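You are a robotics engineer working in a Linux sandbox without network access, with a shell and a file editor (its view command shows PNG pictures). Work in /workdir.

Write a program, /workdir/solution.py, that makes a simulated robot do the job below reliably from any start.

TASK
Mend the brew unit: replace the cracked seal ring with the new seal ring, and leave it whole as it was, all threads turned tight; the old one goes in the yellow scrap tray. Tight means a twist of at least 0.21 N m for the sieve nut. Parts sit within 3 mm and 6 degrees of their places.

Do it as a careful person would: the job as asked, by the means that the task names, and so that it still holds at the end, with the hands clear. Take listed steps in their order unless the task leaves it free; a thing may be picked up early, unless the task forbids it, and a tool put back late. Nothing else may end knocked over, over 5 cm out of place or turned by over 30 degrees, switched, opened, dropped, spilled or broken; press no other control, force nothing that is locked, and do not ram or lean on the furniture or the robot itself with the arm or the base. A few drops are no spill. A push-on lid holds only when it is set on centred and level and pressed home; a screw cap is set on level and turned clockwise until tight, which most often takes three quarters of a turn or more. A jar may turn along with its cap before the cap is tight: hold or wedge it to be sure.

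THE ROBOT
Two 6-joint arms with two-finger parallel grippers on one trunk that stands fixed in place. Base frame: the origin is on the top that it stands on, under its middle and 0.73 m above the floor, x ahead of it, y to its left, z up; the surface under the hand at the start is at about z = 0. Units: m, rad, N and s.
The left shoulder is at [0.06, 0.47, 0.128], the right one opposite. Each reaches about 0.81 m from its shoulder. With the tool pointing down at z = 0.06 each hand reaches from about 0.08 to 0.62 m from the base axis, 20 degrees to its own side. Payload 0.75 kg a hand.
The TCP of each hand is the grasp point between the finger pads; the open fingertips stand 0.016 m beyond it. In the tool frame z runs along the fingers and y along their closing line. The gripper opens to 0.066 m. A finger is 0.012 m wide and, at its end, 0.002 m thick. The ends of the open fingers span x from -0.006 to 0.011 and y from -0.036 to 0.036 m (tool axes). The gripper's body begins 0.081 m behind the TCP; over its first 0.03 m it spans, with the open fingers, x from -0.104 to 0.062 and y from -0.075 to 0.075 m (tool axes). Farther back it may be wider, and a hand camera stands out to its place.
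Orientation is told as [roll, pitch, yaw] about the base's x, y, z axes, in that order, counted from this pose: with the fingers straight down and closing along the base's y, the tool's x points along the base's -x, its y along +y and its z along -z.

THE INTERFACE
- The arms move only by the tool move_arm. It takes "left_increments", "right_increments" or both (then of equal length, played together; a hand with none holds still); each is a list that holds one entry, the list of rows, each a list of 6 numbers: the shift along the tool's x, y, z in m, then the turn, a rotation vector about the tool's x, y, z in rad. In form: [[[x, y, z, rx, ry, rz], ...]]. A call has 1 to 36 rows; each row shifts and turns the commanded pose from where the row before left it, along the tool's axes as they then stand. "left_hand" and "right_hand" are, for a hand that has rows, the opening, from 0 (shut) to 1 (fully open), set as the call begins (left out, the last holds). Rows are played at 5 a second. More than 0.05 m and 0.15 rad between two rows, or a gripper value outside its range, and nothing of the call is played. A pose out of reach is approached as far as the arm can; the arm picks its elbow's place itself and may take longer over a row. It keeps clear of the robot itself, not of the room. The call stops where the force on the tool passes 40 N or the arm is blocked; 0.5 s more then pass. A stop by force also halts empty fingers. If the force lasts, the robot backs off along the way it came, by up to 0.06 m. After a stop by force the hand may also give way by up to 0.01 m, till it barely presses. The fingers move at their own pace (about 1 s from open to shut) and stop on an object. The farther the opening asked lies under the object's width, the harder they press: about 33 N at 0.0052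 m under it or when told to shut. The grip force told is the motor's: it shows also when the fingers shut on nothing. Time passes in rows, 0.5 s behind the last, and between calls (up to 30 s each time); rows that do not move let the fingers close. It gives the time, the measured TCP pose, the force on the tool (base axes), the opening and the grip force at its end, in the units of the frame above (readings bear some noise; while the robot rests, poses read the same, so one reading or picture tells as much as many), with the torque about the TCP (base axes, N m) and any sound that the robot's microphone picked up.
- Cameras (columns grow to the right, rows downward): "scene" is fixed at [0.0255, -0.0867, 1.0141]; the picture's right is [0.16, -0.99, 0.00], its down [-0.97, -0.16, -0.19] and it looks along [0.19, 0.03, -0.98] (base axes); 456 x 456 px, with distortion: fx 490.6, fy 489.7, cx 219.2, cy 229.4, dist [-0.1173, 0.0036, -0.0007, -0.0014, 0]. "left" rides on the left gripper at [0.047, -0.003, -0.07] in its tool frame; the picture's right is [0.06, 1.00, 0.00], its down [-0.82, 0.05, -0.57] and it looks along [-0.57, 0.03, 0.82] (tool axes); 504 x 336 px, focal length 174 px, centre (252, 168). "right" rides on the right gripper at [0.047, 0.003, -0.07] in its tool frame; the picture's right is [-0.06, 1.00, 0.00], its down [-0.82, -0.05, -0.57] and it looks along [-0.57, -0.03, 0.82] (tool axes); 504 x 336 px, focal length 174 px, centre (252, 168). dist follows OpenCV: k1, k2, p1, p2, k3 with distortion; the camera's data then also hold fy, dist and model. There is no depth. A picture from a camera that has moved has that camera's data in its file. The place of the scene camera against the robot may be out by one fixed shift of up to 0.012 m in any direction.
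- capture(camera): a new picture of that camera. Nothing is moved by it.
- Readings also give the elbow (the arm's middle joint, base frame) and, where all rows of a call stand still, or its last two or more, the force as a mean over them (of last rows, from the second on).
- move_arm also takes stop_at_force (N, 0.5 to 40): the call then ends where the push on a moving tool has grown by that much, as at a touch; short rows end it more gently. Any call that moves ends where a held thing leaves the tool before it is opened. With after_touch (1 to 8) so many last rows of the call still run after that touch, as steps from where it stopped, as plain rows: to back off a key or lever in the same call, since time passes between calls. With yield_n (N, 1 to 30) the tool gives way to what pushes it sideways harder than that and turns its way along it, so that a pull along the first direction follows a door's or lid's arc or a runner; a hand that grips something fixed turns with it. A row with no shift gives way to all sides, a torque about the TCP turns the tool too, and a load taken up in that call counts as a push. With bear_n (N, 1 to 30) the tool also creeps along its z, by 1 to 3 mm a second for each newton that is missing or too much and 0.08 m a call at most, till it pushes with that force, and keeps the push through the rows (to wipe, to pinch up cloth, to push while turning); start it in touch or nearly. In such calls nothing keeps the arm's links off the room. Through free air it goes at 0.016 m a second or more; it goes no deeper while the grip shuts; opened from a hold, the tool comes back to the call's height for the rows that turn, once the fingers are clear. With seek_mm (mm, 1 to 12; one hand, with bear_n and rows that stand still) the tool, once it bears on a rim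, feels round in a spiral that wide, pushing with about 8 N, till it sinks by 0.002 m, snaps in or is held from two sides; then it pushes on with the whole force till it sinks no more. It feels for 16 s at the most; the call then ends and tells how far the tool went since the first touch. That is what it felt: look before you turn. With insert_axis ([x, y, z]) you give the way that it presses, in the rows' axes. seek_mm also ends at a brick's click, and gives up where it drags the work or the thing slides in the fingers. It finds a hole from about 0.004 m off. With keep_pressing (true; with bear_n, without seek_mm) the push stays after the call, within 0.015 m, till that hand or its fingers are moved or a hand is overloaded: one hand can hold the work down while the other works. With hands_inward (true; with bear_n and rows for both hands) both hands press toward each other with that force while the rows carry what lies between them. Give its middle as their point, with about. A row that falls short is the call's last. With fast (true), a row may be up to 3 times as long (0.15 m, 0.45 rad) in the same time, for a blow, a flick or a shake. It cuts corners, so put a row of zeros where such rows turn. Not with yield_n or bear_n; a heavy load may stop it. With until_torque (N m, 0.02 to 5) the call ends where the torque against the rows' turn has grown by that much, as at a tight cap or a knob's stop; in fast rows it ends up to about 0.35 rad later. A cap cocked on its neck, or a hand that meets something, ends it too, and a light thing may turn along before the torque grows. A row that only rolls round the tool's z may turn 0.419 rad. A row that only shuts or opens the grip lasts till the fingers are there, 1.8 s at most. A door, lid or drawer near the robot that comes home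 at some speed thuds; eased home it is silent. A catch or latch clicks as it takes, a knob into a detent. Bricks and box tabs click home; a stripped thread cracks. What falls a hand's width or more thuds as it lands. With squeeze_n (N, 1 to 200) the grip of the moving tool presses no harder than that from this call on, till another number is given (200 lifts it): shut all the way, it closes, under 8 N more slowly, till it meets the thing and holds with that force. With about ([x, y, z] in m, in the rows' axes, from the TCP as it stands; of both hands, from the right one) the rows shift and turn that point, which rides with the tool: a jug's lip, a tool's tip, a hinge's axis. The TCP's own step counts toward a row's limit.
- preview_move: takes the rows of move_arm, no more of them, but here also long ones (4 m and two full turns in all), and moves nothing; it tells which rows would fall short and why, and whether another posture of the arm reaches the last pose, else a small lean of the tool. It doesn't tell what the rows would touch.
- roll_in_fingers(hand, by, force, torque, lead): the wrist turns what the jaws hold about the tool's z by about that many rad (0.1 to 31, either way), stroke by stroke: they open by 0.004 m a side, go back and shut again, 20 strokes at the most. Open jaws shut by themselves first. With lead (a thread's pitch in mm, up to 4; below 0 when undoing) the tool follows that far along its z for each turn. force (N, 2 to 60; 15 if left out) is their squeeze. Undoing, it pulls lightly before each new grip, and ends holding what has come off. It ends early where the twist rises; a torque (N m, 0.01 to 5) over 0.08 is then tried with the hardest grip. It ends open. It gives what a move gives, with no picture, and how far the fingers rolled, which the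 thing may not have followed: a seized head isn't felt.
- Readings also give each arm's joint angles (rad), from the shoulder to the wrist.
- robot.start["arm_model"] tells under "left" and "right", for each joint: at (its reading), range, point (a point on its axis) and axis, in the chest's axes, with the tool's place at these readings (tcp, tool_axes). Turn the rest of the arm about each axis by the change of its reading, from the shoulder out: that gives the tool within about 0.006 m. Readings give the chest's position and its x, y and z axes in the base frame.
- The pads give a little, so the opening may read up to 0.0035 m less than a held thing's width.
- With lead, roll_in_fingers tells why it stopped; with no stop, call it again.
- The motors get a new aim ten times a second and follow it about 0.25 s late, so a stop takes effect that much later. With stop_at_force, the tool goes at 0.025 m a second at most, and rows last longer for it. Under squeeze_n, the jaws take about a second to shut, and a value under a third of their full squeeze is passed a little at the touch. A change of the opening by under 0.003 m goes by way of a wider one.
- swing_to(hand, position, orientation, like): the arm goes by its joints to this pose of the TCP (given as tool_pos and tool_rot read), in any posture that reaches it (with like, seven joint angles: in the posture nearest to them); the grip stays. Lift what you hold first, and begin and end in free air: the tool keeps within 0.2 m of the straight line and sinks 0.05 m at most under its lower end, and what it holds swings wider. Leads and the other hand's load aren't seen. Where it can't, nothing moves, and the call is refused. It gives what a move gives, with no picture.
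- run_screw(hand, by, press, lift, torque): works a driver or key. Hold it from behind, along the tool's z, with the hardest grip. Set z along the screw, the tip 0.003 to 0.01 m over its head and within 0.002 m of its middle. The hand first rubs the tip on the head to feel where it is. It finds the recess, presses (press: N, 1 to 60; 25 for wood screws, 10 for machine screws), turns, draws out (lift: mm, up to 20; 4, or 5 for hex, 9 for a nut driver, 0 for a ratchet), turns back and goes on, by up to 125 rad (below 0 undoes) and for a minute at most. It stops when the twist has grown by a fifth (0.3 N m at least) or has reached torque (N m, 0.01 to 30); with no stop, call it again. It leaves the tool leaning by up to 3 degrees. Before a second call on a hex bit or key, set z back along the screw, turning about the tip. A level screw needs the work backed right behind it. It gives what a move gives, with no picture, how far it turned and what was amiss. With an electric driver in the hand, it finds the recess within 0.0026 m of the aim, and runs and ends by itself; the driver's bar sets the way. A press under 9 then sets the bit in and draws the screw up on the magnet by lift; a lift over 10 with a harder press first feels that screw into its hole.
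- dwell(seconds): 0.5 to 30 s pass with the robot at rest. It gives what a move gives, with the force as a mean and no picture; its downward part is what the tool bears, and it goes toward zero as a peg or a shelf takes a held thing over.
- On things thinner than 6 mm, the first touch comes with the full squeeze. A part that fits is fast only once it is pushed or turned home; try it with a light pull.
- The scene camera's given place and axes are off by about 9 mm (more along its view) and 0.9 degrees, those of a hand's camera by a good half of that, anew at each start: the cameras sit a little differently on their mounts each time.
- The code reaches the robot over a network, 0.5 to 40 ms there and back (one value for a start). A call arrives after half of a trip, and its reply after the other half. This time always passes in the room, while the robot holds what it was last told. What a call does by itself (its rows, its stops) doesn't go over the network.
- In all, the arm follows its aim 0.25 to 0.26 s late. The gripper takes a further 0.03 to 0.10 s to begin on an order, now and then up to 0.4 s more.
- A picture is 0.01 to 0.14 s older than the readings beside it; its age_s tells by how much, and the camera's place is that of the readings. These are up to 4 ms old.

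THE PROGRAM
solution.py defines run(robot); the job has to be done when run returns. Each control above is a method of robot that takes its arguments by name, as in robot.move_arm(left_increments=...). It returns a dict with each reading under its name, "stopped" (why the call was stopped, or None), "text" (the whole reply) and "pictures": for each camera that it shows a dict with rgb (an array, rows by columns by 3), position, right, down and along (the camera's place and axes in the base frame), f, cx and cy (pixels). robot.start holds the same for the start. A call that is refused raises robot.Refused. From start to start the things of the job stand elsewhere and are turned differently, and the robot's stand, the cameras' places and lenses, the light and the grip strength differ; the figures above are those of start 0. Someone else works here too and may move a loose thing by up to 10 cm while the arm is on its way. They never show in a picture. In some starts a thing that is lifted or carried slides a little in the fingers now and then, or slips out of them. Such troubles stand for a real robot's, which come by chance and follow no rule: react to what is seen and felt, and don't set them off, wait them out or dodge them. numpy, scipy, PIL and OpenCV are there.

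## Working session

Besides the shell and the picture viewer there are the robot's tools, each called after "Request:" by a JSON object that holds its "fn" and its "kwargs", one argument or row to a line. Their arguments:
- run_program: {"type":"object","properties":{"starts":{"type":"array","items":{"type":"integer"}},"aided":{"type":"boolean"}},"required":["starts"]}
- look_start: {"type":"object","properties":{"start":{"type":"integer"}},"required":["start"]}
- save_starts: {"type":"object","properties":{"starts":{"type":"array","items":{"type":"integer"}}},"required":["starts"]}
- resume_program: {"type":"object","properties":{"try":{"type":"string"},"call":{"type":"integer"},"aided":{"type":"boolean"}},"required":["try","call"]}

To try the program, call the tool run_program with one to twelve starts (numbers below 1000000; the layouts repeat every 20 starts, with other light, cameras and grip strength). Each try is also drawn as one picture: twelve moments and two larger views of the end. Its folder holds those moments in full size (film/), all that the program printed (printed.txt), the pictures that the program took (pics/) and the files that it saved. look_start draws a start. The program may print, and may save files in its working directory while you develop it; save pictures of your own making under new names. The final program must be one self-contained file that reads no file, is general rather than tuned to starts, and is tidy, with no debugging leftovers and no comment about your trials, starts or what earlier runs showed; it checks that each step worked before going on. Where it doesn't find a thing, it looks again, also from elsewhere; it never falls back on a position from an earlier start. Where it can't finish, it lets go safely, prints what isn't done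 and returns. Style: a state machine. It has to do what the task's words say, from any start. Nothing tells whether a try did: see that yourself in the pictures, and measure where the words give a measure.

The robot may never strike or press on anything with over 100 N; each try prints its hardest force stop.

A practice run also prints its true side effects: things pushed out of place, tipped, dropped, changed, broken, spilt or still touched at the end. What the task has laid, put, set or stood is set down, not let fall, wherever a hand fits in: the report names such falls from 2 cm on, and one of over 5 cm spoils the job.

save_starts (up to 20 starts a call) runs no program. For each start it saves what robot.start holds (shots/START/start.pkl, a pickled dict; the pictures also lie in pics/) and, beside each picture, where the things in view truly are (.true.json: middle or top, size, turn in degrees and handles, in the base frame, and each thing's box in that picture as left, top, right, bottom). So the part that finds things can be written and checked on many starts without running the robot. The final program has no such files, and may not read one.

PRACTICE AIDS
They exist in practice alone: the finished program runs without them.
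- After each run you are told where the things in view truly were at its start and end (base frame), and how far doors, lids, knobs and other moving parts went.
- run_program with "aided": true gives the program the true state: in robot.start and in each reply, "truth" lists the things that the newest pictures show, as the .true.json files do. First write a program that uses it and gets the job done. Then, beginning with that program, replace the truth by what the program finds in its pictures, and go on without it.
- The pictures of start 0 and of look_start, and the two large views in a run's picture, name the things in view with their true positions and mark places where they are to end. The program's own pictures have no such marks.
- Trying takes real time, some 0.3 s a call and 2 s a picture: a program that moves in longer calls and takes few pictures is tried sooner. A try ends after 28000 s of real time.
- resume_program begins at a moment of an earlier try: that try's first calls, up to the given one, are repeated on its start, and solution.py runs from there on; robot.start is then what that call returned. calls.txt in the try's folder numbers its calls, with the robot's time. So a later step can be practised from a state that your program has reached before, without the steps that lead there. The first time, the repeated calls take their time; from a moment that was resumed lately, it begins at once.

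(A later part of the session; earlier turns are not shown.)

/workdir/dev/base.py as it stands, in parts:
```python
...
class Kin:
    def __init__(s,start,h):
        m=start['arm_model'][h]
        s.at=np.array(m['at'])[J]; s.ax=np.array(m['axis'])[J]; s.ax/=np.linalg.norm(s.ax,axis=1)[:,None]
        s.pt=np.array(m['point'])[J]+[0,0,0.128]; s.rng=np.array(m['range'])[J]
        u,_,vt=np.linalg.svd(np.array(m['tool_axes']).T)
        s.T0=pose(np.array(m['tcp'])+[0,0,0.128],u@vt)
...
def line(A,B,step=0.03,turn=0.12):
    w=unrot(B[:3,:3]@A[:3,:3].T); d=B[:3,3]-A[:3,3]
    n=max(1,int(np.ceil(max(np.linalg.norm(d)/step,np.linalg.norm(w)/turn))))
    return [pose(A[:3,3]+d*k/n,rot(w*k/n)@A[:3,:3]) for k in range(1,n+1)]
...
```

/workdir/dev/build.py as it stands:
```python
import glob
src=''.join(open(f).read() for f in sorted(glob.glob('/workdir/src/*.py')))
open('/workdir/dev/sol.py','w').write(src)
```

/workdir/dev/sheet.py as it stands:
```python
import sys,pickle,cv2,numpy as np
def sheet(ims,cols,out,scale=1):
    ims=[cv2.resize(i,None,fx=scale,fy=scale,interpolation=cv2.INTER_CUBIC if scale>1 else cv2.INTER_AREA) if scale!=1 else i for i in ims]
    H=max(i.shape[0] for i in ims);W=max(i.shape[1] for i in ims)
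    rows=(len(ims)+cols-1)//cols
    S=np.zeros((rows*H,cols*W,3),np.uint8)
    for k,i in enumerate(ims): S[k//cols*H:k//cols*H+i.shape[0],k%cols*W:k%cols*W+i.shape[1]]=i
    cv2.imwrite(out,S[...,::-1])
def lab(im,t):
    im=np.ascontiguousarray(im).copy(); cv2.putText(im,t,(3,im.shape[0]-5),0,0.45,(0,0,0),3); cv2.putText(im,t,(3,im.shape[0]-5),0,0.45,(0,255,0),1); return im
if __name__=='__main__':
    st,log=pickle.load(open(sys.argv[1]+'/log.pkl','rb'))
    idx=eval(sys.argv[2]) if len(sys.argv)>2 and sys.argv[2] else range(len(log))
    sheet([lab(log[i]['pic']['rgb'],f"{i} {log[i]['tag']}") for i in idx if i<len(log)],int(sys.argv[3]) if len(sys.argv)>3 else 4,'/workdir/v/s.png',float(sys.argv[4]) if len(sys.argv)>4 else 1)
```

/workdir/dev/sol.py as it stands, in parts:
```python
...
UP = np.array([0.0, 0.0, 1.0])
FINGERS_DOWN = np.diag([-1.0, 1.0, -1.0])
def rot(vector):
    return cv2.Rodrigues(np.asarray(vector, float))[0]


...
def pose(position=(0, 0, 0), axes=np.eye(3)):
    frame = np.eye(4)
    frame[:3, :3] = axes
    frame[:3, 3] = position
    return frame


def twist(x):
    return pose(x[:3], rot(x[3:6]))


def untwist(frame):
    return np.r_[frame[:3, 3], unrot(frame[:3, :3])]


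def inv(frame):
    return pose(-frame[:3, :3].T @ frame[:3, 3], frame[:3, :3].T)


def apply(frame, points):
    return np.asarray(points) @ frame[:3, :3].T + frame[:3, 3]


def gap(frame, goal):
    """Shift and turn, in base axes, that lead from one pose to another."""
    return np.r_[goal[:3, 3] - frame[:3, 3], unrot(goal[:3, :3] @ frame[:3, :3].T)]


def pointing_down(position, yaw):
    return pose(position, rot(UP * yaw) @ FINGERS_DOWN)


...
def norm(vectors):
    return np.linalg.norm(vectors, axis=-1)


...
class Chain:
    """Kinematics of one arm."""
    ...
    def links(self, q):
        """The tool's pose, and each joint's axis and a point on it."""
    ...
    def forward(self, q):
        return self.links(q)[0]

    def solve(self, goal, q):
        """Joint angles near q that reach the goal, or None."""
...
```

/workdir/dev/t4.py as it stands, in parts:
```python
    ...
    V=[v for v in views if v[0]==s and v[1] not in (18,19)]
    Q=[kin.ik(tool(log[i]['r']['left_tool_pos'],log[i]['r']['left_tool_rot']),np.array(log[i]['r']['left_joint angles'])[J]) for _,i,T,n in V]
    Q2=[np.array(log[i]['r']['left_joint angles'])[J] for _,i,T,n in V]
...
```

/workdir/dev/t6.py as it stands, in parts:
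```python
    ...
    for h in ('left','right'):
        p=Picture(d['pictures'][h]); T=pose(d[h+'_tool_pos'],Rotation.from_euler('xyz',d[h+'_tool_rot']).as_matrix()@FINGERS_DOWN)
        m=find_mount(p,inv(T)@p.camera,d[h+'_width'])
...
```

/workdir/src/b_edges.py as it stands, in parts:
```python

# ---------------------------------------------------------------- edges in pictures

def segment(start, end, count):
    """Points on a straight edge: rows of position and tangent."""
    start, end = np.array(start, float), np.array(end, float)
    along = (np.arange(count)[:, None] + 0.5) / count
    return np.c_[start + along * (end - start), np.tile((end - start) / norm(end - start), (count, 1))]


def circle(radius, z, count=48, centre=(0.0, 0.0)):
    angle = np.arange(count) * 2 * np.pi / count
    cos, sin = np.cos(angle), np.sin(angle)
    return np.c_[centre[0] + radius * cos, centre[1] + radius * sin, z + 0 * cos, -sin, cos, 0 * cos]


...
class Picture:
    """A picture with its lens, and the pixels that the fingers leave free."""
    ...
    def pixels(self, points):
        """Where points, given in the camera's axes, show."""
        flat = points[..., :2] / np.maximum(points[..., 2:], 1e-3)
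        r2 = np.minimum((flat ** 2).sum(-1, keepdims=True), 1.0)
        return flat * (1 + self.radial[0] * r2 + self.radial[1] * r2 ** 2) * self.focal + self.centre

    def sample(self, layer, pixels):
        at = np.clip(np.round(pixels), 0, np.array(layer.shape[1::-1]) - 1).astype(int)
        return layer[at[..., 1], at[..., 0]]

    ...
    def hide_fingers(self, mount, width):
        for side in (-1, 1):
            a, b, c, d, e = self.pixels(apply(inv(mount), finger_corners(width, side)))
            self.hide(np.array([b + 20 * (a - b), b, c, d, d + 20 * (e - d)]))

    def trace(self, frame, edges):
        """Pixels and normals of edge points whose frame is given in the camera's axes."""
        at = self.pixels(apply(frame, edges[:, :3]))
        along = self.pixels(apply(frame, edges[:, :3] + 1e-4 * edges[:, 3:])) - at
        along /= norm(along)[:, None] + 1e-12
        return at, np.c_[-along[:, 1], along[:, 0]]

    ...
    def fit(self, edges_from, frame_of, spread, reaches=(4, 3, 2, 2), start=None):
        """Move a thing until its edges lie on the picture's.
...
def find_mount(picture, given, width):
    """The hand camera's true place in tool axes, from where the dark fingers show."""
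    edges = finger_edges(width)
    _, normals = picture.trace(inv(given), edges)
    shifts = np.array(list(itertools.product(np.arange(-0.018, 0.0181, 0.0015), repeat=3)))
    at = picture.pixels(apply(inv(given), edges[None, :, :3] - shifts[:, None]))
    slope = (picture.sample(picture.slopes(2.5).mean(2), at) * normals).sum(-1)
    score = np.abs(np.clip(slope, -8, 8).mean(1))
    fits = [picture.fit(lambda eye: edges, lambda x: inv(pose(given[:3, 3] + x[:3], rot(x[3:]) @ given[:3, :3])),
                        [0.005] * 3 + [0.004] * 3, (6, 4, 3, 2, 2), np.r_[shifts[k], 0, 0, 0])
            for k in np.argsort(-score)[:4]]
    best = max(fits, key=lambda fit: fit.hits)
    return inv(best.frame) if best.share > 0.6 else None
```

View /workdir/v/s.png

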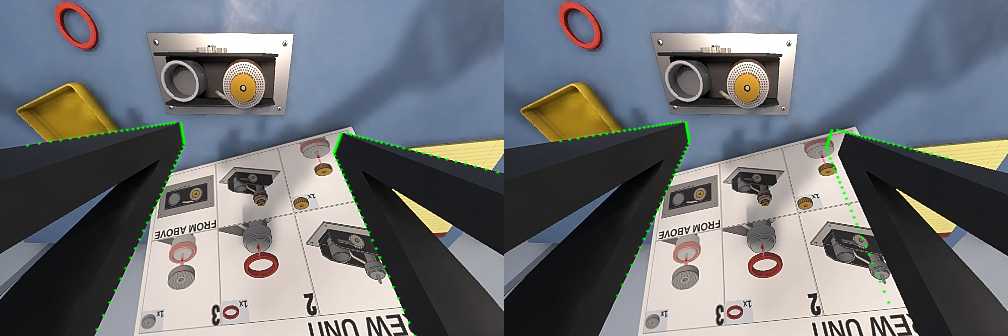

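```bash
cd /workdir; sed -i 's/np.arange(-0.018, 0.0181, 0.0015)/np.arange(-0.026, 0.0261, 0.002)/' src/b_edges.py
cat > src/c_things.py <<'EOF'


# ---------------------------------------------------------------- the things

# The unit's frame lies on the table under the stud, its y pointing away from the brew chamber.
PLATE = np.array([[-0.06, -0.1514], [0.06, -0.1514], [0.06, 0.069], [-0.06, 0.069]])
PLATE_TOP = 0.004
CHAMBER = (0.0, -0.0887)
HOUSING = np.array([[-0.04, -0.13, 0.0], [0.04, 0.047, 0.066]])
PISTON = np.array([[-0.024, -0.024, 0.07], [0.024, 0.024, 0.105]])


def behind(box, eye, edges):
    """Which edge points a box hides from the eye."""
    rays = edges[:, :3] - eye
    cuts = (box[:, None] - eye) / np.where(np.abs(rays) < 1e-9, 1e-9, rays)
    enters, leaves = cuts.min(0).max(1), cuts.max(0).min(1)
    return (enters < leaves) & (enters < 1) & (leaves > 0)


def unit_edges(eye):
    corners = np.c_[PLATE, [PLATE_TOP] * 4]
    edges = np.vstack([segment(a, b, int(norm(b - a) / 0.005)) for a, b in zip(corners, np.roll(corners, -1, 0))]
                      + [circle(0.02535, 0.0688, 36, CHAMBER), circle(0.02095, 0.0688, 36, CHAMBER)])
    return edges[~behind(HOUSING, eye, edges) & ~behind(PISTON, eye, edges)]


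def search_unit(picture, guess, edges_from, span=0.06, turn=0.2):
    """Fit the unit in a picture from a rough guess of its frame."""
    slopes = picture.slopes(1.5) * picture.free[..., None, None]
    edges = edges_from(inv(guess)[:3, 3])
    steps = np.arange(-span, span, 0.004)
    shifts = np.array(list(itertools.product(steps, steps, (-0.02, -0.007, 0.007, 0.02))))
    starts = []
    for yaw in np.arange(-turn, turn + 1e-3, 0.04):
        turned = pose(axes=rot(UP * yaw))
        _, normals = picture.trace(guess @ turned, edges)
        at = picture.pixels(apply(guess, apply(turned, edges[:, :3])[None] + shifts[:, None]))
        score = np.minimum(norm(np.einsum("spcd,pd->spc", picture.sample(slopes, at), normals)), 8).mean(1)
        starts += [(score[k], np.r_[shifts[k], 0, 0, yaw]) for k in np.argsort(-score)[:3]]
    starts.sort(key=lambda start: -start[0])
    fits = [picture.fit(edges_from, lambda x: guess @ twist(x), [0.03] * 3 + [0.08] * 3, (6, 5, 4, 3, 2, 2), x0)
            for _, x0 in starts[:10]]
    return max(fits, key=lambda fit: fit.hits)
EOF
cat > src/d_arm.py <<'EOF'


# ---------------------------------------------------------------- the arms

FULL_OPENING = 0.066


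class Trouble(Exception):
    """A step did not work."""


class Arm:
    """One arm with its camera. Poses are true ones: the joints' zero errors are taken out."""

    def __init__(self, robot, side):
        self.robot, self.side, self.reply = robot, side, robot.start
        self.chain = Chain(robot.start["arm_model"][side], robot.start["chest position"])
        self.zeros = np.zeros(6)
        self.lean = np.zeros(6)
        self.mount = None
        self.take(robot.start)

    def read(self, name):
        return self.reply[f"{self.side}_{name}"]

    def take(self, reply):
        self.reply = reply
        told = pose(self.read("tool_pos"), Rotation.from_euler("xyz", self.read("tool_rot")).as_matrix() @ FINGERS_DOWN)
        joints = np.array(self.read("joint angles"))[Chain.JOINTS]
        solved = self.chain.solve(told, joints)
        self.joints = joints if solved is None else solved

    @property
    def q(self):
        return self.joints + self.zeros

    @property
    def tool(self):
        return self.chain.forward(self.q)

    def play(self, q):
        """How far each joint trails its command through friction."""
        reach = norm((self.chain.forward(q)[:3, 3] - self.chain.shoulder)[:2])
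        return np.array([0.0015, np.clip(0.029 * reach - 0.0012, 0.004, 0.015), 0.006, 0.0035, 0.0045, 0.001])

    def send(self, rows, **options):
        for first in range(0, len(rows), 36):
            self.take(self.robot.move_arm(**{f"{self.side}_increments": [rows[first:first + 36]]}, **options))
            if self.reply["stopped"]:
                break

    def follow(self, path, rest=1, **options):
        """Play a path of joint angles, leading each joint by its friction."""
        last = self.q
        command = self.chain.forward(self.joints + self.lean * self.play(last))
        rows = []
        for q in path:
            self.lean = np.clip(self.lean + (q - last) / 0.001, -1, 1)
            following = self.chain.forward(q - self.zeros + self.lean * self.play(q))
            rows.append(untwist(inv(command) @ following).tolist())
            command, last = following, q
        self.send(rows + [[0.0] * 6] * rest, **options)

    def plan(self, goals, step=0.035, turn=0.11):
        """Joint angles along straight lines through the goals."""
        start, q, path = self.tool, self.q, []
        for goal in goals:
            way = gap(start, goal)
            count = int(max(norm(way[:3]) / step, norm(way[3:]) / turn)) + 1
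            for share in np.arange(1, count + 1) / count:
                q = self.chain.solve(pose(start[:3, 3] + share * way[:3], rot(share * way[3:]) @ start[:3, :3]), q)
                if q is None:
                    raise Trouble(f"the {self.side} arm does not reach")
                path.append(q)
            start = goal
        return path

    def move(self, *goals, step=0.035, **options):
        self.follow(self.plan(goals, step), **options)

    def grip(self, width, squeeze=200):
        self.send([[0.0] * 6], squeeze_n=squeeze, **{f"{self.side}_hand": float(np.clip(width / FULL_OPENING, 0, 1))})

    def look(self):
        picture = Picture(self.robot.capture(camera=self.side)["pictures"][self.side])
        if self.mount is None:
            self.mount = find_mount(picture, inv(self.chain.forward(self.joints)) @ picture.camera, self.read("width"))
        picture.camera = self.tool @ self.mount
        picture.hide_fingers(self.mount, self.read("width"))
        return picture


class Survey:
    """The unit's place and both arms' zero errors, fitted to all views of the unit."""

    def __init__(self, arms, place):
        self.arms, self.views = arms, []
        self.place = np.array(place, float)

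    @property
    def unit(self):
        return pose([*self.place[:2], 0], rot(UP * self.place[2]))

    def add(self, arm, fit):
        tool = inv(fit.frame) @ inv(arm.mount)
        lever = np.eye(6)
        lever[:3, 3:] = np.cross(np.eye(3), tool[:3, 3])
        noise = np.linalg.inv(fit.info) * 4 + lever @ np.diag([0.0005] * 3 + [0.003] * 3) ** 2 @ lever.T
        self.views.append((self.arms.index(arm), arm.joints, arm.mount @ fit.frame,
                           np.linalg.cholesky(np.linalg.inv(noise)).T))

        def misfit(x):
            unit = pose([x[0], x[1], 0], rot(UP * x[2]))
            zeros = x[3:].reshape(2, 6)
            return np.concatenate([x[3:] / 0.05] + [
                weight @ untwist(inv(self.arms[k].chain.forward(joints + zeros[k]) @ seen) @ unit)
                for k, joints, seen, weight in self.views])

        x = least_squares(misfit, np.r_[self.place, self.arms[0].zeros, self.arms[1].zeros], x_scale=0.01).x
        self.place, self.arms[0].zeros, self.arms[1].zeros = x[:3], x[3:9], x[9:]
EOF
python3 dev/build.py
cat > dev/harness.py <<'EOF'
import pickle, numpy as np
np.set_printoptions(precision=2,suppress=True,linewidth=200)
class Rec:
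    """wraps robot, records all calls"""
    def __init__(s,robot): s.r=robot; s.start=robot.start; s.Refused=robot.Refused; s.log=[]; s.calls=[]; s.last=robot.start; s.tag=''
    def __getattr__(s,n):
        f=getattr(s.r,n)
        def g(**k):
            r=f(**k); s.calls.append((n,k,{a:b for a,b in r.items() if a!='pictures'}))
            if n=='capture': s.log.append(dict(tag=s.tag,h=k['camera'],r=s.last,pic=r['pictures'][k['camera']],truth=r.get('truth'),call=len(s.calls)))
            elif 't' in r: s.last=r
            return r
        return g
    def truth(s,name):
        for t in s.log[-1]['truth'] or []:
            if t['name']==name: return t
    def dump(s):
        pickle.dump((s.start,s.log),open('log.pkl','wb')); pickle.dump(s.calls,open('calls.pkl','wb'))
EOF
cat > dev/probe.py <<'EOF'
from sol import *
from harness import Rec
def full(eye): return np.vstack([unit_edges(eye),circle(.0141,.1248,36),circle(.0246,.1091,36)])
def show(a,tag,G=None):
    r=a.reply;h=a.side
    print(tag,r['t'],(a.tool[:3,3]*1000).round(1),'' if G is None else (gap(G,a.tool)*1000).round(1),'F',r.get(h+'_mean force',r[h+'_force']),r[h+'_wrist_torque'],'w',r[h+'_width'],r[h+'_finger_force'],r['stopped'] or '')
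def setup(R):
    L,Rt=Arm(R,'left'),Arm(R,'right')
    n=np.array([t for t in R.start['truth'] if t['name']=='sieve nut'][0]['centre']); n[2]=0
    S=Survey([L,Rt],[n[0],n[1],0])
    for k,(d,yaw) in enumerate((([-.01,-.03,.26],0),([-.03,0,.2],.5),([.01,0,.2],-.7),([0,0,.17],0))):
        L.move(pointing_down(S.unit[:3,3]+d,yaw),rest=2); p=L.look()
        g=inv(p.camera)@S.unit
        f=search_unit(p,g,full) if k==0 else p.fit(full,lambda x:g@twist(x),[.01]*3+[.03]*3,(8,6,4,3,2,2))
        S.add(L,f); print(f.hits,round(f.share,2),f.x*1000,np.degrees(L.zeros))
    return L,Rt,S
def see(L,S,ed=unit_edges):
    p=L.look(); g=inv(p.camera)@S.unit
    f=p.fit(ed,lambda x:g@twist(x),[.002]*3+[.006]*3)
    return p.camera@f.frame,f
def settle(L,G,n=4,tol=.0006,v=False):
    for i in range(n):
        e=gap(L.tool,G)
        if norm(e[:3])<tol: break
        L.move(G)
        if v: show(L,'  s',G)
EOF
cat > solution.py <<'EOF'
import sys; sys.path.insert(0,'/workdir/dev')
from probe import *
def run(robot):
    R=Rec(robot)
    try:
        L,Rt,S=setup(R)
        U,f=see(L,S,full)
        G=pointing_down(apply(U,[0,0,.15]),0); L.move(G); show(L,'above',G); settle(L,G,v=True)
        U,f=see(L,S,full); print(f.x*1000,f.hits)
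        G=pointing_down(apply(U,[0,0,.130]),0); L.move(G,step=.005); show(L,'down',G); settle(L,G,v=True)
        U,f=see(L,S,full); print(f.x*1000,f.hits,(inv(U)@L.tool)[:3,3]*1000)
        L.grip(0,15); show(L,'grip',G)
        U,f=see(L,S); print(f.x*1000,f.hits,(inv(U)@L.tool)[:3,3]*1000)
        for i in range(4):
            L.take(R.roll_in_fingers(hand='left',by=-6.28,force=30,lead=-1.0,torque=1.0)); show(L,'roll',G); print([l for l in L.reply['text'].split('\n') if not l.startswith(('left_','right_','chest'))])
            U,f=see(L,S); print(R.truth('sieve nut'))
    finally: R.dump()
EOF
```

```text
(no output)
```

Request:
{"fn": "run_program", "kwargs": {
  "starts": [0],
  "aided": true
}}

```text
start 0: the program ran to its end; ended at 246 s after 31 calls; force stops 0; side effects: brew nut is still touched; picture: runs/009_start0/film.png
truly, at the start (base frame, m): new seal ring middle [0.178, -0.146, 0.004], turned 31.0 degrees; shower sieve middle [0.26, 0.09, 0.105], turned -90.0 degrees; sieve nut middle [0.26, 0.09, 0.118], turned -90.0 degrees; cracked seal ring middle [0.26, 0.09, 0.096], turned -90.0 degrees; yellow scrap tray top [0.299, -0.226, 0.004], turned -71.0 degrees; scrap tray middle [0.299, -0.226, 0.013], turned -71.0 degrees; leaflet middle [0.547, 0.077, 0.133], turned -86.0 degrees
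truly, at the end (base frame, m): new seal ring middle [0.178, -0.146, 0.004], turned 31.0 degrees; shower sieve middle [0.26, 0.089, 0.105], turned 57.0 degrees; sieve nut middle [0.26, 0.09, 0.12], turned 3.0 degrees; cracked seal ring middle [0.26, 0.09, 0.096], turned -90.0 degrees; yellow scrap tray top [0.299, -0.226, 0.004], turned -71.0 degrees; scrap tray middle [0.299, -0.226, 0.013], turned -71.0 degrees; leaflet middle [0.547, 0.077, 0.133], turned -86.0 degrees
1.5 -4.5] F [6.2, -12.0, 2.0] [0.24, -0.01, -0.02] w 0.0661 0.0 
  s 14.5 [258.5  98.  150.1] [-1.   1.6 -0.1  5.5  3.3  0.8] F [-2.7, 7.7, -2.7] [-0.13, -0.2, -0.03] w 0.0661 0.0 
  s 15.4 [259.9  95.8 150.4] [ 0.4 -0.6  0.3 -1.5  0.3  0.8] F [-4.1, 6.1, 0.3] [0.19, 0.11, 0.0] w 0.0661 0.1 
[ 0.08  0.52  0.26  1.13 -1.21  0.15] 178
down 17.2 [259.9  96.6 131. ] [ 0.4  0.   0.8 -5.8 -5.1 -0.5] F [0.1, -1.1, 3.6] [0.15, 0.14, 0.0] w 0.0661 0.1 
  s 18.2 [259.6  97.2 129.1] [ 0.1  0.7 -1.1  8.2  2.9 -0.2] F [-5.3, 9.0, -2.4] [-0.11, -0.18, -0.01] w 0.0661 0.1 
  s 19.1 [259.7  95.4 129.7] [ 0.1 -1.2 -0.6 -1.9  0.8  1.7] F [5.5, -10.7, 0.7] [0.22, -0.02, -0.01] w 0.0661 0.1 
  s 20.0 [259.7  97.6 129.8] [ 0.1  1.  -0.5  1.2 -3.1 -0.4] F [4.8, -10.0, -1.6] [-0.14, -0.12, 0.0] w 0.0661 0.2 
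  s 20.9 [259.6  96.9 131.1] [ 0.   0.4  0.8  1.2  0.9 -0.1] F [-5.0, 6.8, -2.0] [0.0, -0.11, -0.05] w 0.0661 0.1 
[ 0.16  0.3   0.46 -0.62 -0.97 -0.83] 156 [ -0.07   0.34 130.62]
grip 23.7 [258.8  96.6 130.6] [-0.8  0.1  0.3  3.1  7.8  3.1] F [-3.77, 7.36, -0.82] [0.26, 0.18, 0.04] w 0.0271 12.2 
[ 0.1   0.51  0.53  0.27 -2.41 -0.92] 117 [ -0.64  -0.02 130.04]
roll 76.4 [263.8  96.3 133.5] [  4.3  -0.3   3.2   0.1   3.3 -58.6] F [-1.39, 2.34, -1.19] [-0.17, -0.02, 0.04] w 0.0658 0.1 
['t: 76.4', 'fingers rolled: -6.283', 'strokes: 4']
{'name': 'sieve nut', 'centre': [0.26, 0.09, 0.119], 'size': [0.028, 0.027, 0.016], 'yaw': -90.0, 'tilt': 0, 'foot_top_z': [0.111, 0.127]}
roll 147.8 [261.6  93.6 120.7] [   2.1   -2.9   -9.5   16.9    6.4 1993.7] F [-0.82, 0.88, 2.69] [0.1, -0.05, -0.06] w 0.0657 0.1 
['t: 147.8', 'fingers rolled: -1.623', 'strokes: 5']
{'name': 'sieve nut', 'centre': [0.26, 0.09, 0.12], 'size': [0.028, 0.027, 0.016], 'yaw': 1.0, 'tilt': 0, 'foot_top_z': [0.112, 0.128]}
roll 216.4 [258.9  92.7 126. ] [  -0.6   -3.9   -4.2    8.5   28.  1630.6] F [-0.71, 0.98, -0.74] [-0.15, 0.01, 0.02] w 0.0653 0.0 
['t: 216.4', 'fingers rolled: -2.688', 'strokes: 4']
{'name': 'sieve nut', 'centre': [0.26, 0.09, 0.12], 'size': [0.028, 0.027, 0.016], 'yaw': 1.0, 'tilt': 0, 'foot_top_z': [0.112, 0.128]}
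roll 245.9 [259.6  86.3 130. ] [    0.1   -10.2    -0.3   -30.2    -0.8 -1519.6] F [0.0, 0.13, 2.35] [0.03, 0.15, 0.01] w 0.026 33.0 the grip shut on nothing
['t: 245.9', 'fingers rolled: 0.0', 'strokes: 0', 'stopped: the grip shut on nothing']
{'name': 'sieve nut', 'centre': [0.26, 0.09, 0.12], 'size': [0.028, 0.027, 0.016], 'yaw': 3.0, 'tilt': 0, 'foot_top_z': [0.112, 0.128]}
```

```bash
cd /workdir; head -8 runs/009_start0/printed.txt; python3 dev/sheet.py runs/009_start0 "[4,5,6,7,8,9]" 3 1
```

```text
190 0.88 [-13.03 -17.26  -2.07 -50.26  29.7    4.16] [-0.   -0.36  0.43 -2.8   1.83  0.03]
157 0.85 [-0.3   0.28  0.1   3.33  2.12  0.71] [ 0.   -0.45  0.57 -2.83  1.68 -0.15]
164 0.89 [-0.27 -0.24  0.17  0.69 -1.17 -1.22] [-0.   -0.35  0.46 -2.79  1.68 -0.3 ]
186 0.86 [-0.21  0.12  0.29 -2.08  0.06 -0.43] [-0.   -0.25  0.32 -2.81  1.75 -0.13]
above 11.7 [259.9  94.1 151.8] [ 0.4 -2.3  1.7 -3.6 -2.1  5. ] F [1.2, 0.4, 4.1] [0.13, 0.19, -0.06] w 0.0661 0.1 
  s 12.7 [259.   96.9 149. ] [-0.5  0.5 -1.1  7.3  2.1  4.7] F [5.9, -11.5, 1.6] [0.1, 0.11, -0.01] w 0.0661 0.0 
  s 13.6 [258.5  96.  150. ] [-1.  -0.4 -0.1 -3.4 -1.5 -4.5] F [6.2, -12.0, 2.0] [0.24, -0.01, -0.02] w 0.0661 0.0 
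  s 14.5 [258.5  98.  150.1] [-1.   1.6 -0.1  5.5  3.3  0.8] F [-2.7, 7.7, -2.7] [-0.13, -0.2, -0.03] w 0.0661 0.0 
```

View /workdir/v/s.png

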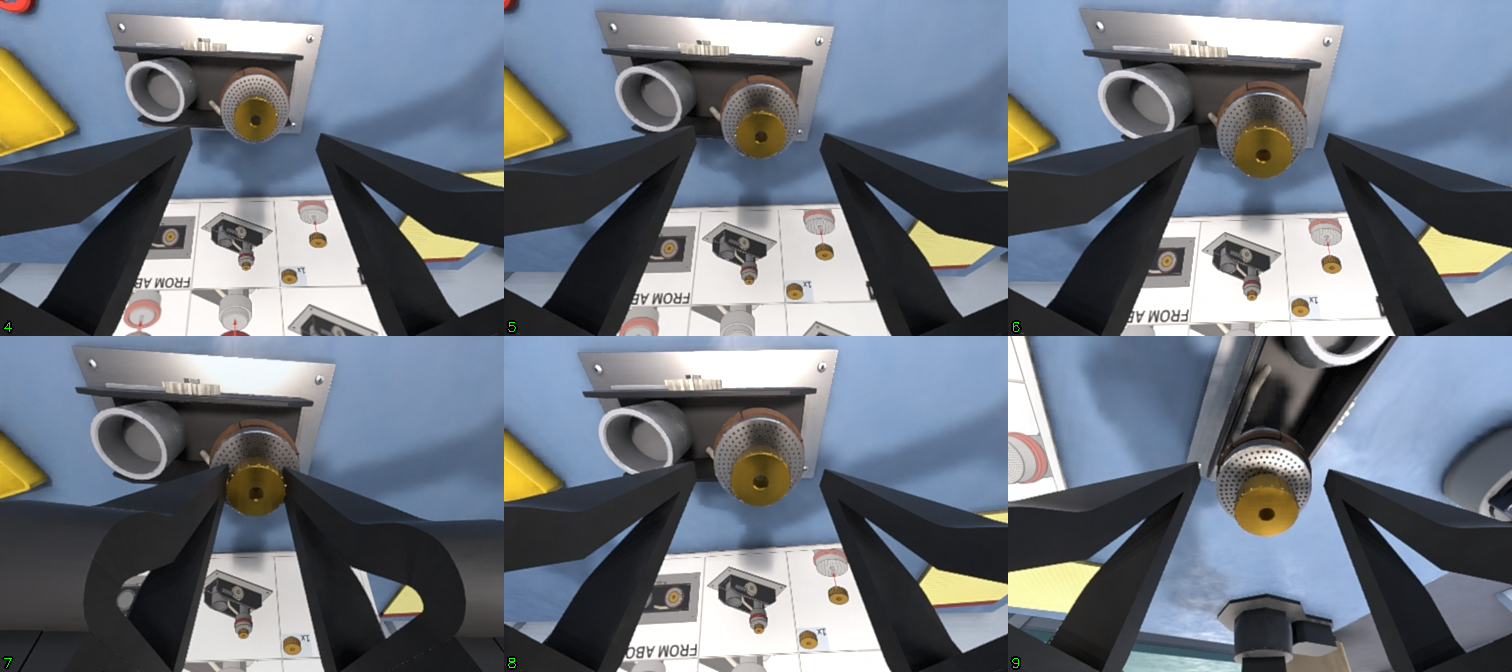

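```bash
cd /workdir; cat > solution.py <<'EOF'
import sys; sys.path.insert(0,'/workdir/dev')
from probe import *
import pickle
def run(robot):
    R=Rec(robot); L=Arm(R,'left'); rng=np.random.default_rng(1)
    cmd=L.tool; out=[]
    def play(path,rest):
        nonlocal cmd
        rows=[]
        for q in path:
            T=L.chain.forward(q); rows.append(untwist(inv(cmd)@T).tolist()); cmd=T
        L.send(rows+[[0.]*6]*rest); out.append((path[-1],L.joints,np.array(L.read('joint angles'))[Chain.JOINTS],L.read('force'),L.read('wrist_torque'),L.reply['t']))
    p=L.plan([pointing_down([.22,.12,.2],0)]); play(p,2); q0=p[-1]; d=np.zeros(6); s=np.ones(6)
    for i in range(4): play([q0],0)
    for i in range(110):
        s=np.where(np.abs(d)>.018,-np.sign(d),np.where(rng.random(6)<.12,-s,s))
        d=d+s*rng.random(6)*.006*(i%10!=9)
        play([q0+d],1)
    pickle.dump(out,open('id.pkl','wb'))
EOF
```

```text
(no output)
```

Request:
{"fn": "run_program", "kwargs": {
  "starts": [0],
  "aided": true
}}

```text
start 0: the program ran to its end; ended at 107 s after 115 calls; force stops 0; side effects: none; picture: runs/010_start0/film.png
truly, at the start (base frame, m): new seal ring middle [0.178, -0.146, 0.004], turned 31.0 degrees; shower sieve middle [0.26, 0.09, 0.105], turned -90.0 degrees; sieve nut middle [0.26, 0.09, 0.118], turned -90.0 degrees; cracked seal ring middle [0.26, 0.09, 0.096], turned -90.0 degrees; yellow scrap tray top [0.299, -0.226, 0.004], turned -71.0 degrees; scrap tray middle [0.299, -0.226, 0.013], turned -71.0 degrees; leaflet middle [0.547, 0.077, 0.133], turned -86.0 degrees
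truly, at the end (base frame, m): new seal ring middle [0.178, -0.146, 0.004], turned 31.0 degrees; shower sieve middle [0.26, 0.09, 0.105], turned -90.0 degrees; sieve nut middle [0.26, 0.09, 0.118], turned -90.0 degrees; cracked seal ring middle [0.26, 0.09, 0.096], turned -90.0 degrees; yellow scrap tray top [0.299, -0.226, 0.004], turned -71.0 degrees; scrap tray middle [0.299, -0.226, 0.013], turned -71.0 degrees; leaflet middle [0.547, 0.077, 0.133], turned -86.0 degrees
```

```bash
cd /workdir; python3 -c "import matplotlib; print(matplotlib.__version__)"; cat > dev/plot.py <<'EOF'
import cv2,numpy as np
def plot(series,W=1400,H=200,title=''):
    im=np.full((H,W,3),255,np.uint8); lo=min(np.min(s) for s in series); hi=max(np.max(s) for s in series)+1e-9
    cols=[(255,0,0),(0,0,255),(0,160,0),(0,0,0),(200,0,200)]
    y=lambda v:H-10-(v-lo)/(hi-lo)*(H-20)
    cv2.line(im,(0,int(y(0))),(W,int(y(0))),(200,200,200))
    for s,c in zip(series,cols):
        pts=np.c_[10+np.arange(len(s))*(W-20)/max(1,len(s)-1),y(np.array(s))].astype(np.int32)
        cv2.polylines(im,[pts],False,c,1,cv2.LINE_AA)
        for p in pts: cv2.circle(im,tuple(int(v) for v in p),2,c,-1)
    cv2.putText(im,f'{title} {lo:.2f}..{hi:.2f}',(5,12),0,.45,(0,0,0)); return im
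def save(ims): cv2.imwrite('/workdir/v/s.png',np.vstack(ims)[...,::-1])
EOF
cd dev; python3 -c "
from plot import *
import pickle,glob
o=pickle.load(open(sorted(glob.glob('../runs/*/id.pkl'))[-1],'rb'))
c=np.array([x[0] for x in o]);m=np.array([x[1] for x in o]); q0=c[0].copy(); c=(c-q0)*1000;m=(m-q0)*1000
save([plot([c[:,j],m[:,j],c[:,j]-m[:,j]],title=str(j)) for j in range(6)])
"
```

```text
Traceback (most recent call last):
  File "<string>", line 1, in <module>
    import matplotlib; print(matplotlib.__version__)
    ^^^^^^^^^^^^^^^^^
ModuleNotFoundError: No module named 'matplotlib'
```

View /workdir/v/s.png

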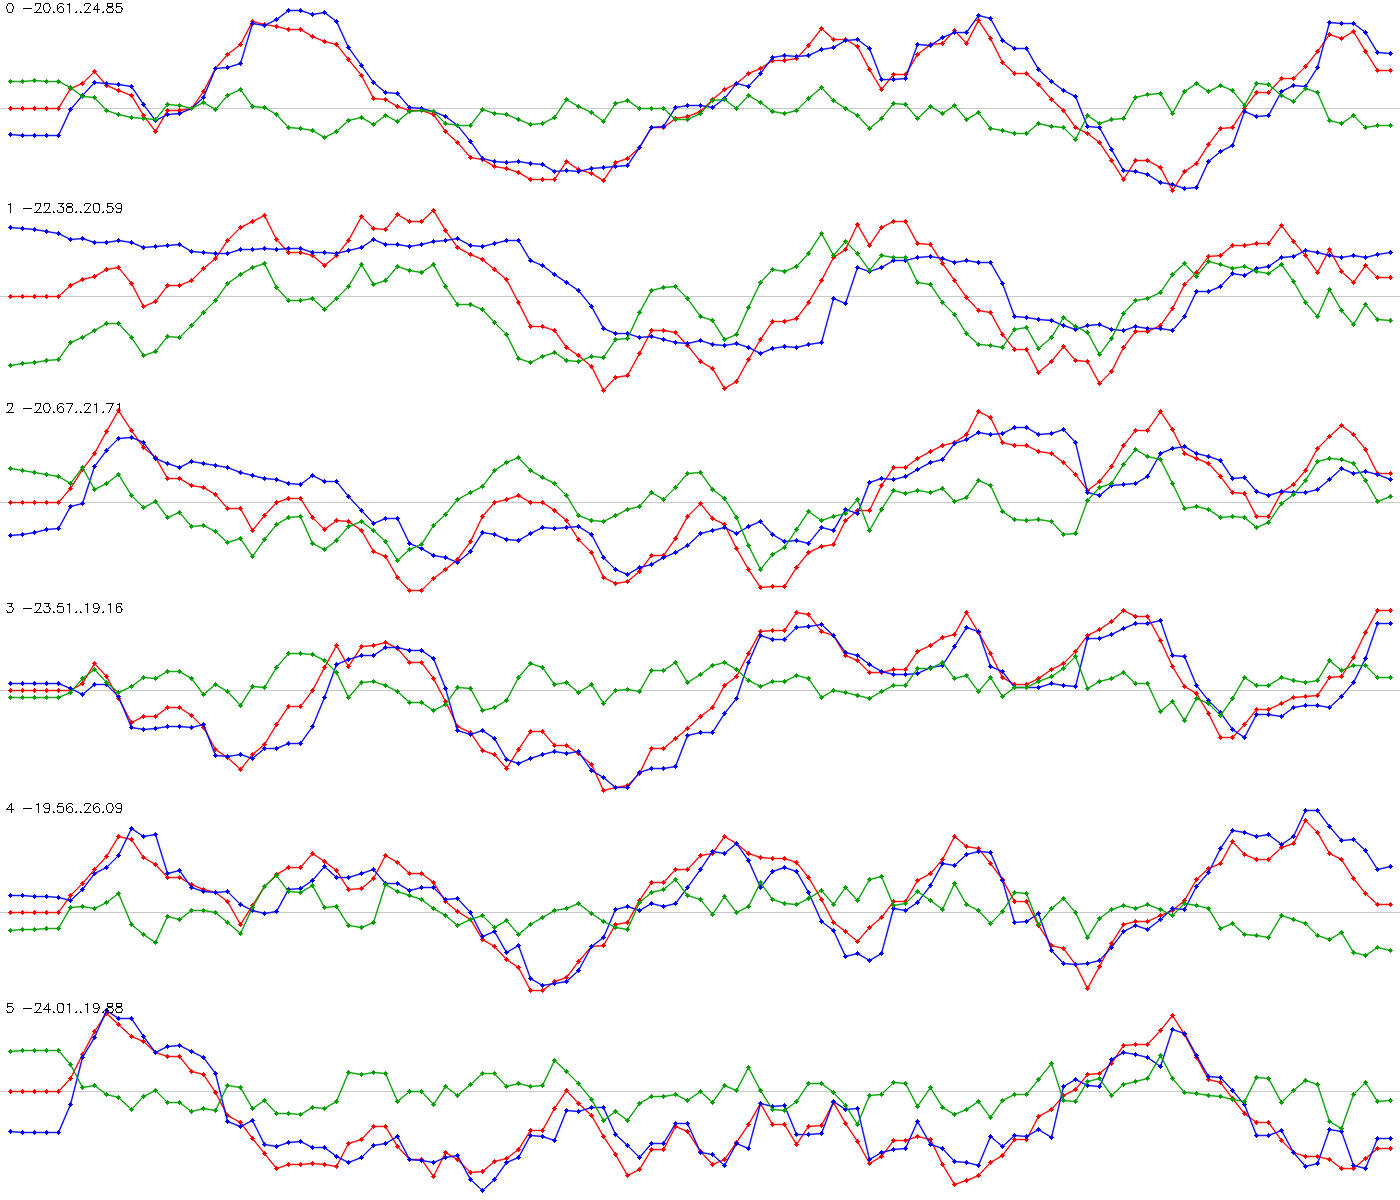

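```bash
cd /workdir/dev; cat > t7.py <<'EOF'
from plot import *
from sol import *
import pickle,glob
np.set_printoptions(precision=3,suppress=True,linewidth=200)
o=pickle.load(open(sorted(glob.glob('../runs/*/id.pkl'))[-1],'rb'))
d=pickle.load(open('../shots/0/start.pkl','rb')); ch=Chain(d['arm_model']['left'],d['chest position'])
c=np.array([x[0] for x in o]);m=np.array([x[1] for x in o]); W=np.array([np.r_[x[3],x[4]] for x in o]); jr=np.array([x[2] for x in o])
T,ax,pt=ch.links(c[0]); Jm=np.vstack([np.cross(ax,T[:3,3]-pt).T,ax.T])
e=(c-m)*1000; A=np.c_[e,np.ones(len(e))]
B=np.linalg.lstsq(A,W,rcond=None)[0]; print(B); print((W-A@B).std(0),W.std(0))
print(((jr-m)*1000).std(0))
tau=W@Jm; tf=W[:,:3]@Jm[:3]; tt=W[:,3:]@Jm[3:]
for nm,t in (('all',tau),('f',tf),('t',tt)):
    B=np.linalg.lstsq(A,t,rcond=None)[0]; print(nm);print(B); print((t-A@B).std(0),t.std(0))
t=np.c_[tf[:,:3],tt[:,3:]]
save([plot([e[:,j],t[:,j]*e[:,j].std()/t[:,j].std(),np.r_[0,np.diff(m[:,j])*1000]],title=str(j)) for j in range(6)])
EOF
python3 t7.py
```

```text
[[ 0.062  0.11  -0.076 -0.007 -0.007  0.   ]
 [-0.183  0.395  0.053 -0.002 -0.002  0.   ]
 [ 0.173 -0.385  0.312 -0.007 -0.004  0.   ]
 [ 0.082 -0.057  0.019  0.003 -0.019 -0.001]
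 [ 0.292 -0.632  0.321 -0.01  -0.004  0.   ]
 [ 0.022 -0.157  0.135  0.009  0.002  0.   ]
 [ 0.24  -0.647 -0.045 -0.005  0.016  0.003]]
[1.264 2.406 1.558 0.153 0.096 0.022] [2.429 5.196 2.586 0.165 0.117 0.022]
[0.683 0.836 1.097 0.712 1.103 0.971]
all
[[-0.04   0.014  0.03  -0.023  0.005  0.   ]
 [ 0.    -0.054  0.078 -0.001  0.085  0.   ]
 [ 0.001 -0.097 -0.194  0.    -0.092 -0.   ]
 [-0.018 -0.007 -0.03  -0.029 -0.023 -0.001]
 [-0.001 -0.084 -0.261 -0.    -0.15   0.   ]
 [ 0.017 -0.033 -0.066  0.007 -0.022  0.   ]
 [ 0.016  0.069 -0.137  0.027 -0.135  0.003]]
[0.18  0.323 0.907 0.112 0.436 0.022] [0.218 0.744 1.858 0.149 1.114 0.023]
f
[[-0.039  0.024  0.039 -0.02   0.015  0.   ]
 [ 0.001 -0.052  0.081  0.     0.087  0.   ]
 [ 0.001 -0.09  -0.187  0.001 -0.084 -0.   ]
 [-0.019 -0.001 -0.025 -0.01  -0.017 -0.   ]
 [-0.001 -0.073 -0.25  -0.    -0.139 -0.   ]
 [ 0.017 -0.041 -0.074  0.009 -0.03  -0.   ]
 [ 0.02   0.067 -0.139  0.01  -0.138 -0.   ]]
[0.181 0.44  1.028 0.094 0.535 0.   ] [0.219 0.76  1.895 0.113 1.14  0.001]
t
[[-0.    -0.01  -0.01  -0.003 -0.01   0.   ]
 [-0.    -0.002 -0.002 -0.001 -0.002  0.   ]
 [-0.    -0.008 -0.008 -0.001 -0.008  0.   ]
 [ 0.001 -0.006 -0.006 -0.019 -0.006 -0.001]
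 [-0.    -0.011 -0.011  0.    -0.011  0.   ]
 [-0.     0.009  0.009 -0.002  0.009  0.   ]
 [-0.003  0.003  0.003  0.017  0.003  0.003]]
[0.022 0.165 0.165 0.073 0.165 0.022] [0.022 0.18  0.18  0.091 0.18  0.022]
```

View /workdir/v/s.png

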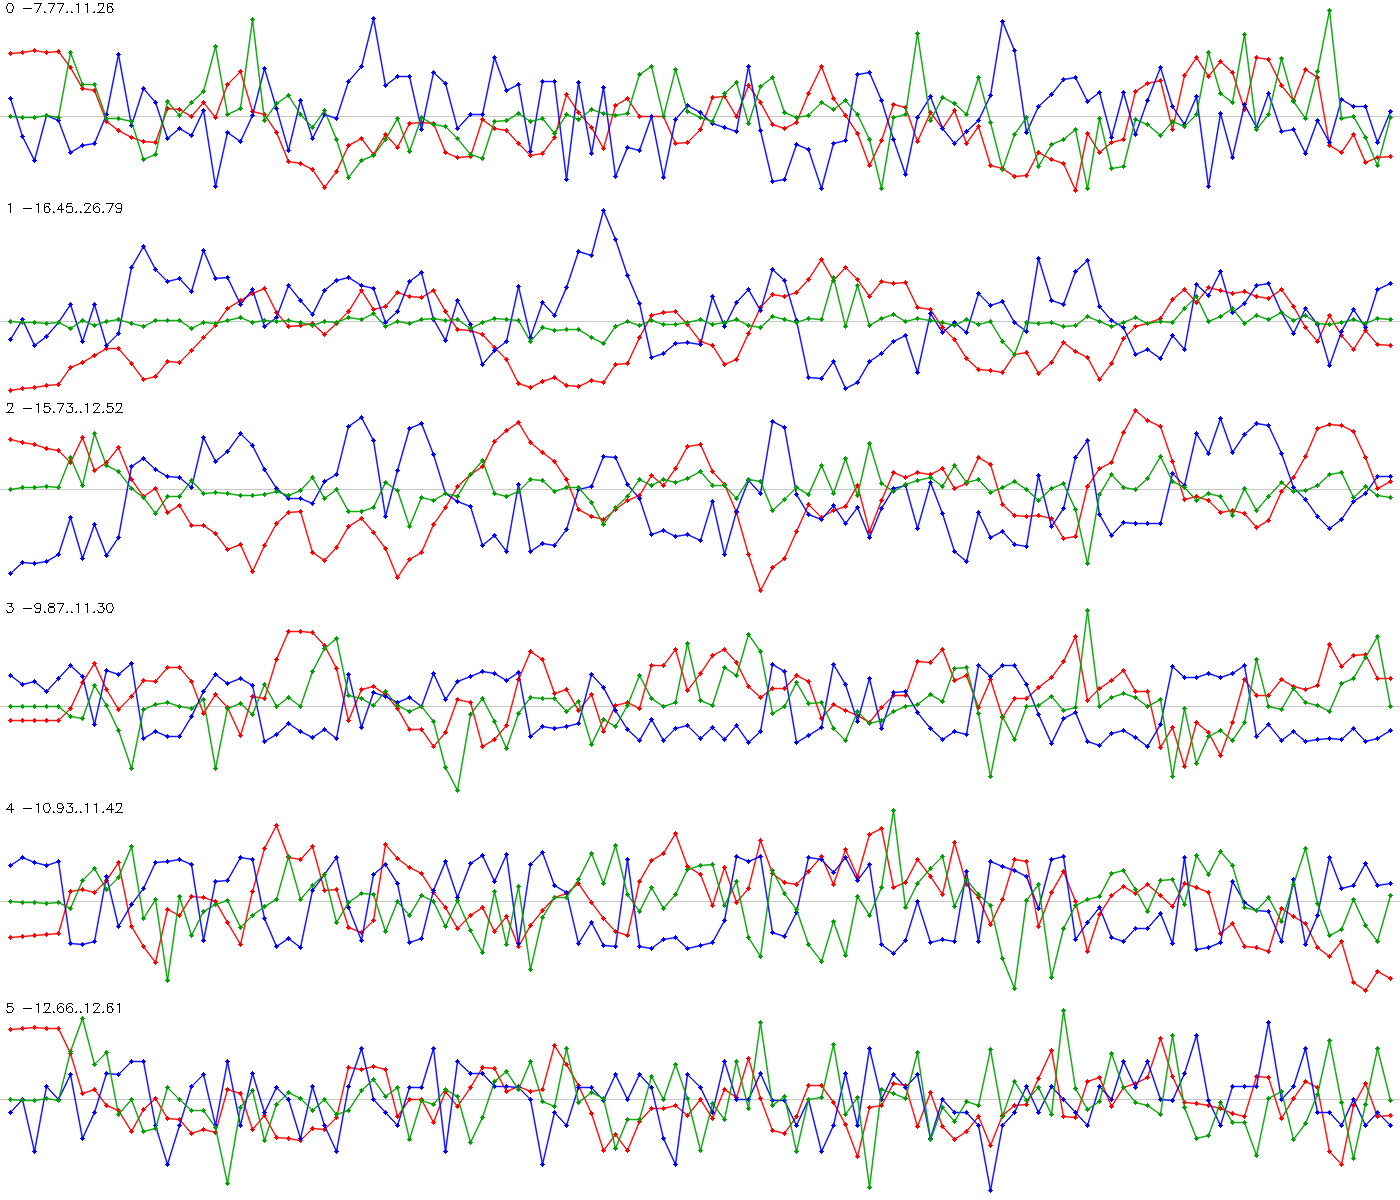

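```bash
cd /workdir; cat > solution.py <<'EOF'
import sys; sys.path.insert(0,'/workdir/dev')
from probe import *
import pickle
def run(robot):
    R=Rec(robot); L=Arm(R,'left'); rng=np.random.default_rng(1)
    cmd=L.tool; out=[]
    def play(path,rest):
        nonlocal cmd
        rows=[]
        for T in path:
            rows.append(untwist(inv(cmd)@T).tolist()); cmd=T
        L.send(rows+[[0.]*6]*rest); out.append((L.chain.solve(cmd,L.joints),L.joints,np.array(L.read('joint angles'))[Chain.JOINTS],L.read('force'),L.read('wrist_torque'),L.reply['t'],cmd,L.tool))
    p=L.plan([pointing_down([.22,.12,.2],0)]); play([L.chain.forward(q) for q in p],2)
    for d,n in (([0,0,0,0,0,.002],20),([1e-5,0,0,0,0,0],12),([.0003,0,0,0,0,0],20),([0,0,.0004,0,0,0],25),([0,.0004,0,0,0,0],25),([0,0,0,.002,0,0],15)):
        for i in range(n): play([cmd@twist(np.array(d))],1)
    pickle.dump(out,open('id.pkl','wb'))
EOF
```

```text
(no output)
```

Request:
{"fn": "run_program", "kwargs": {
  "starts": [0],
  "aided": true
}}

```text
start 0: the program ran to its end; ended at 110 s after 118 calls; force stops 0; side effects: none; picture: runs/011_start0/film.png
truly, at the start (base frame, m): new seal ring middle [0.178, -0.146, 0.004], turned 31.0 degrees; shower sieve middle [0.26, 0.09, 0.105], turned -90.0 degrees; sieve nut middle [0.26, 0.09, 0.118], turned -90.0 degrees; cracked seal ring middle [0.26, 0.09, 0.096], turned -90.0 degrees; yellow scrap tray top [0.299, -0.226, 0.004], turned -71.0 degrees; scrap tray middle [0.299, -0.226, 0.013], turned -71.0 degrees; leaflet middle [0.547, 0.077, 0.133], turned -86.0 degrees
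truly, at the end (base frame, m): new seal ring middle [0.178, -0.146, 0.004], turned 31.0 degrees; shower sieve middle [0.26, 0.09, 0.105], turned -90.0 degrees; sieve nut middle [0.26, 0.09, 0.118], turned -90.0 degrees; cracked seal ring middle [0.26, 0.09, 0.096], turned -90.0 degrees; yellow scrap tray top [0.299, -0.226, 0.004], turned -71.0 degrees; scrap tray middle [0.299, -0.226, 0.013], turned -71.0 degrees; leaflet middle [0.547, 0.077, 0.133], turned -86.0 degrees
```

```bash
cd /workdir/dev; cat > t8.py <<'EOF'
from plot import *
from sol import *
import pickle,glob
o=pickle.load(open(sorted(glob.glob('../runs/*/id.pkl'))[-1],'rb'))
c=np.array([x[0] for x in o]);m=np.array([x[1] for x in o]); q0=c[0].copy(); c=(c-q0)*1000;m=(m-q0)*1000
C=np.array([gap(o[0][6],x[6]) for x in o])*1000;M=np.array([gap(o[0][6],x[7]) for x in o])*1000;W=np.array([np.r_[x[3],np.array(x[4])*30] for x in o])
save([np.hstack([plot([c[:,j],m[:,j]],800,title='q'+str(j)),plot([C[:,j],M[:,j],W[:,j]*.5],800,title='x'+str(j))]) for j in range(6)])
EOF
python3 t8.py
```

```text
(no output)
```

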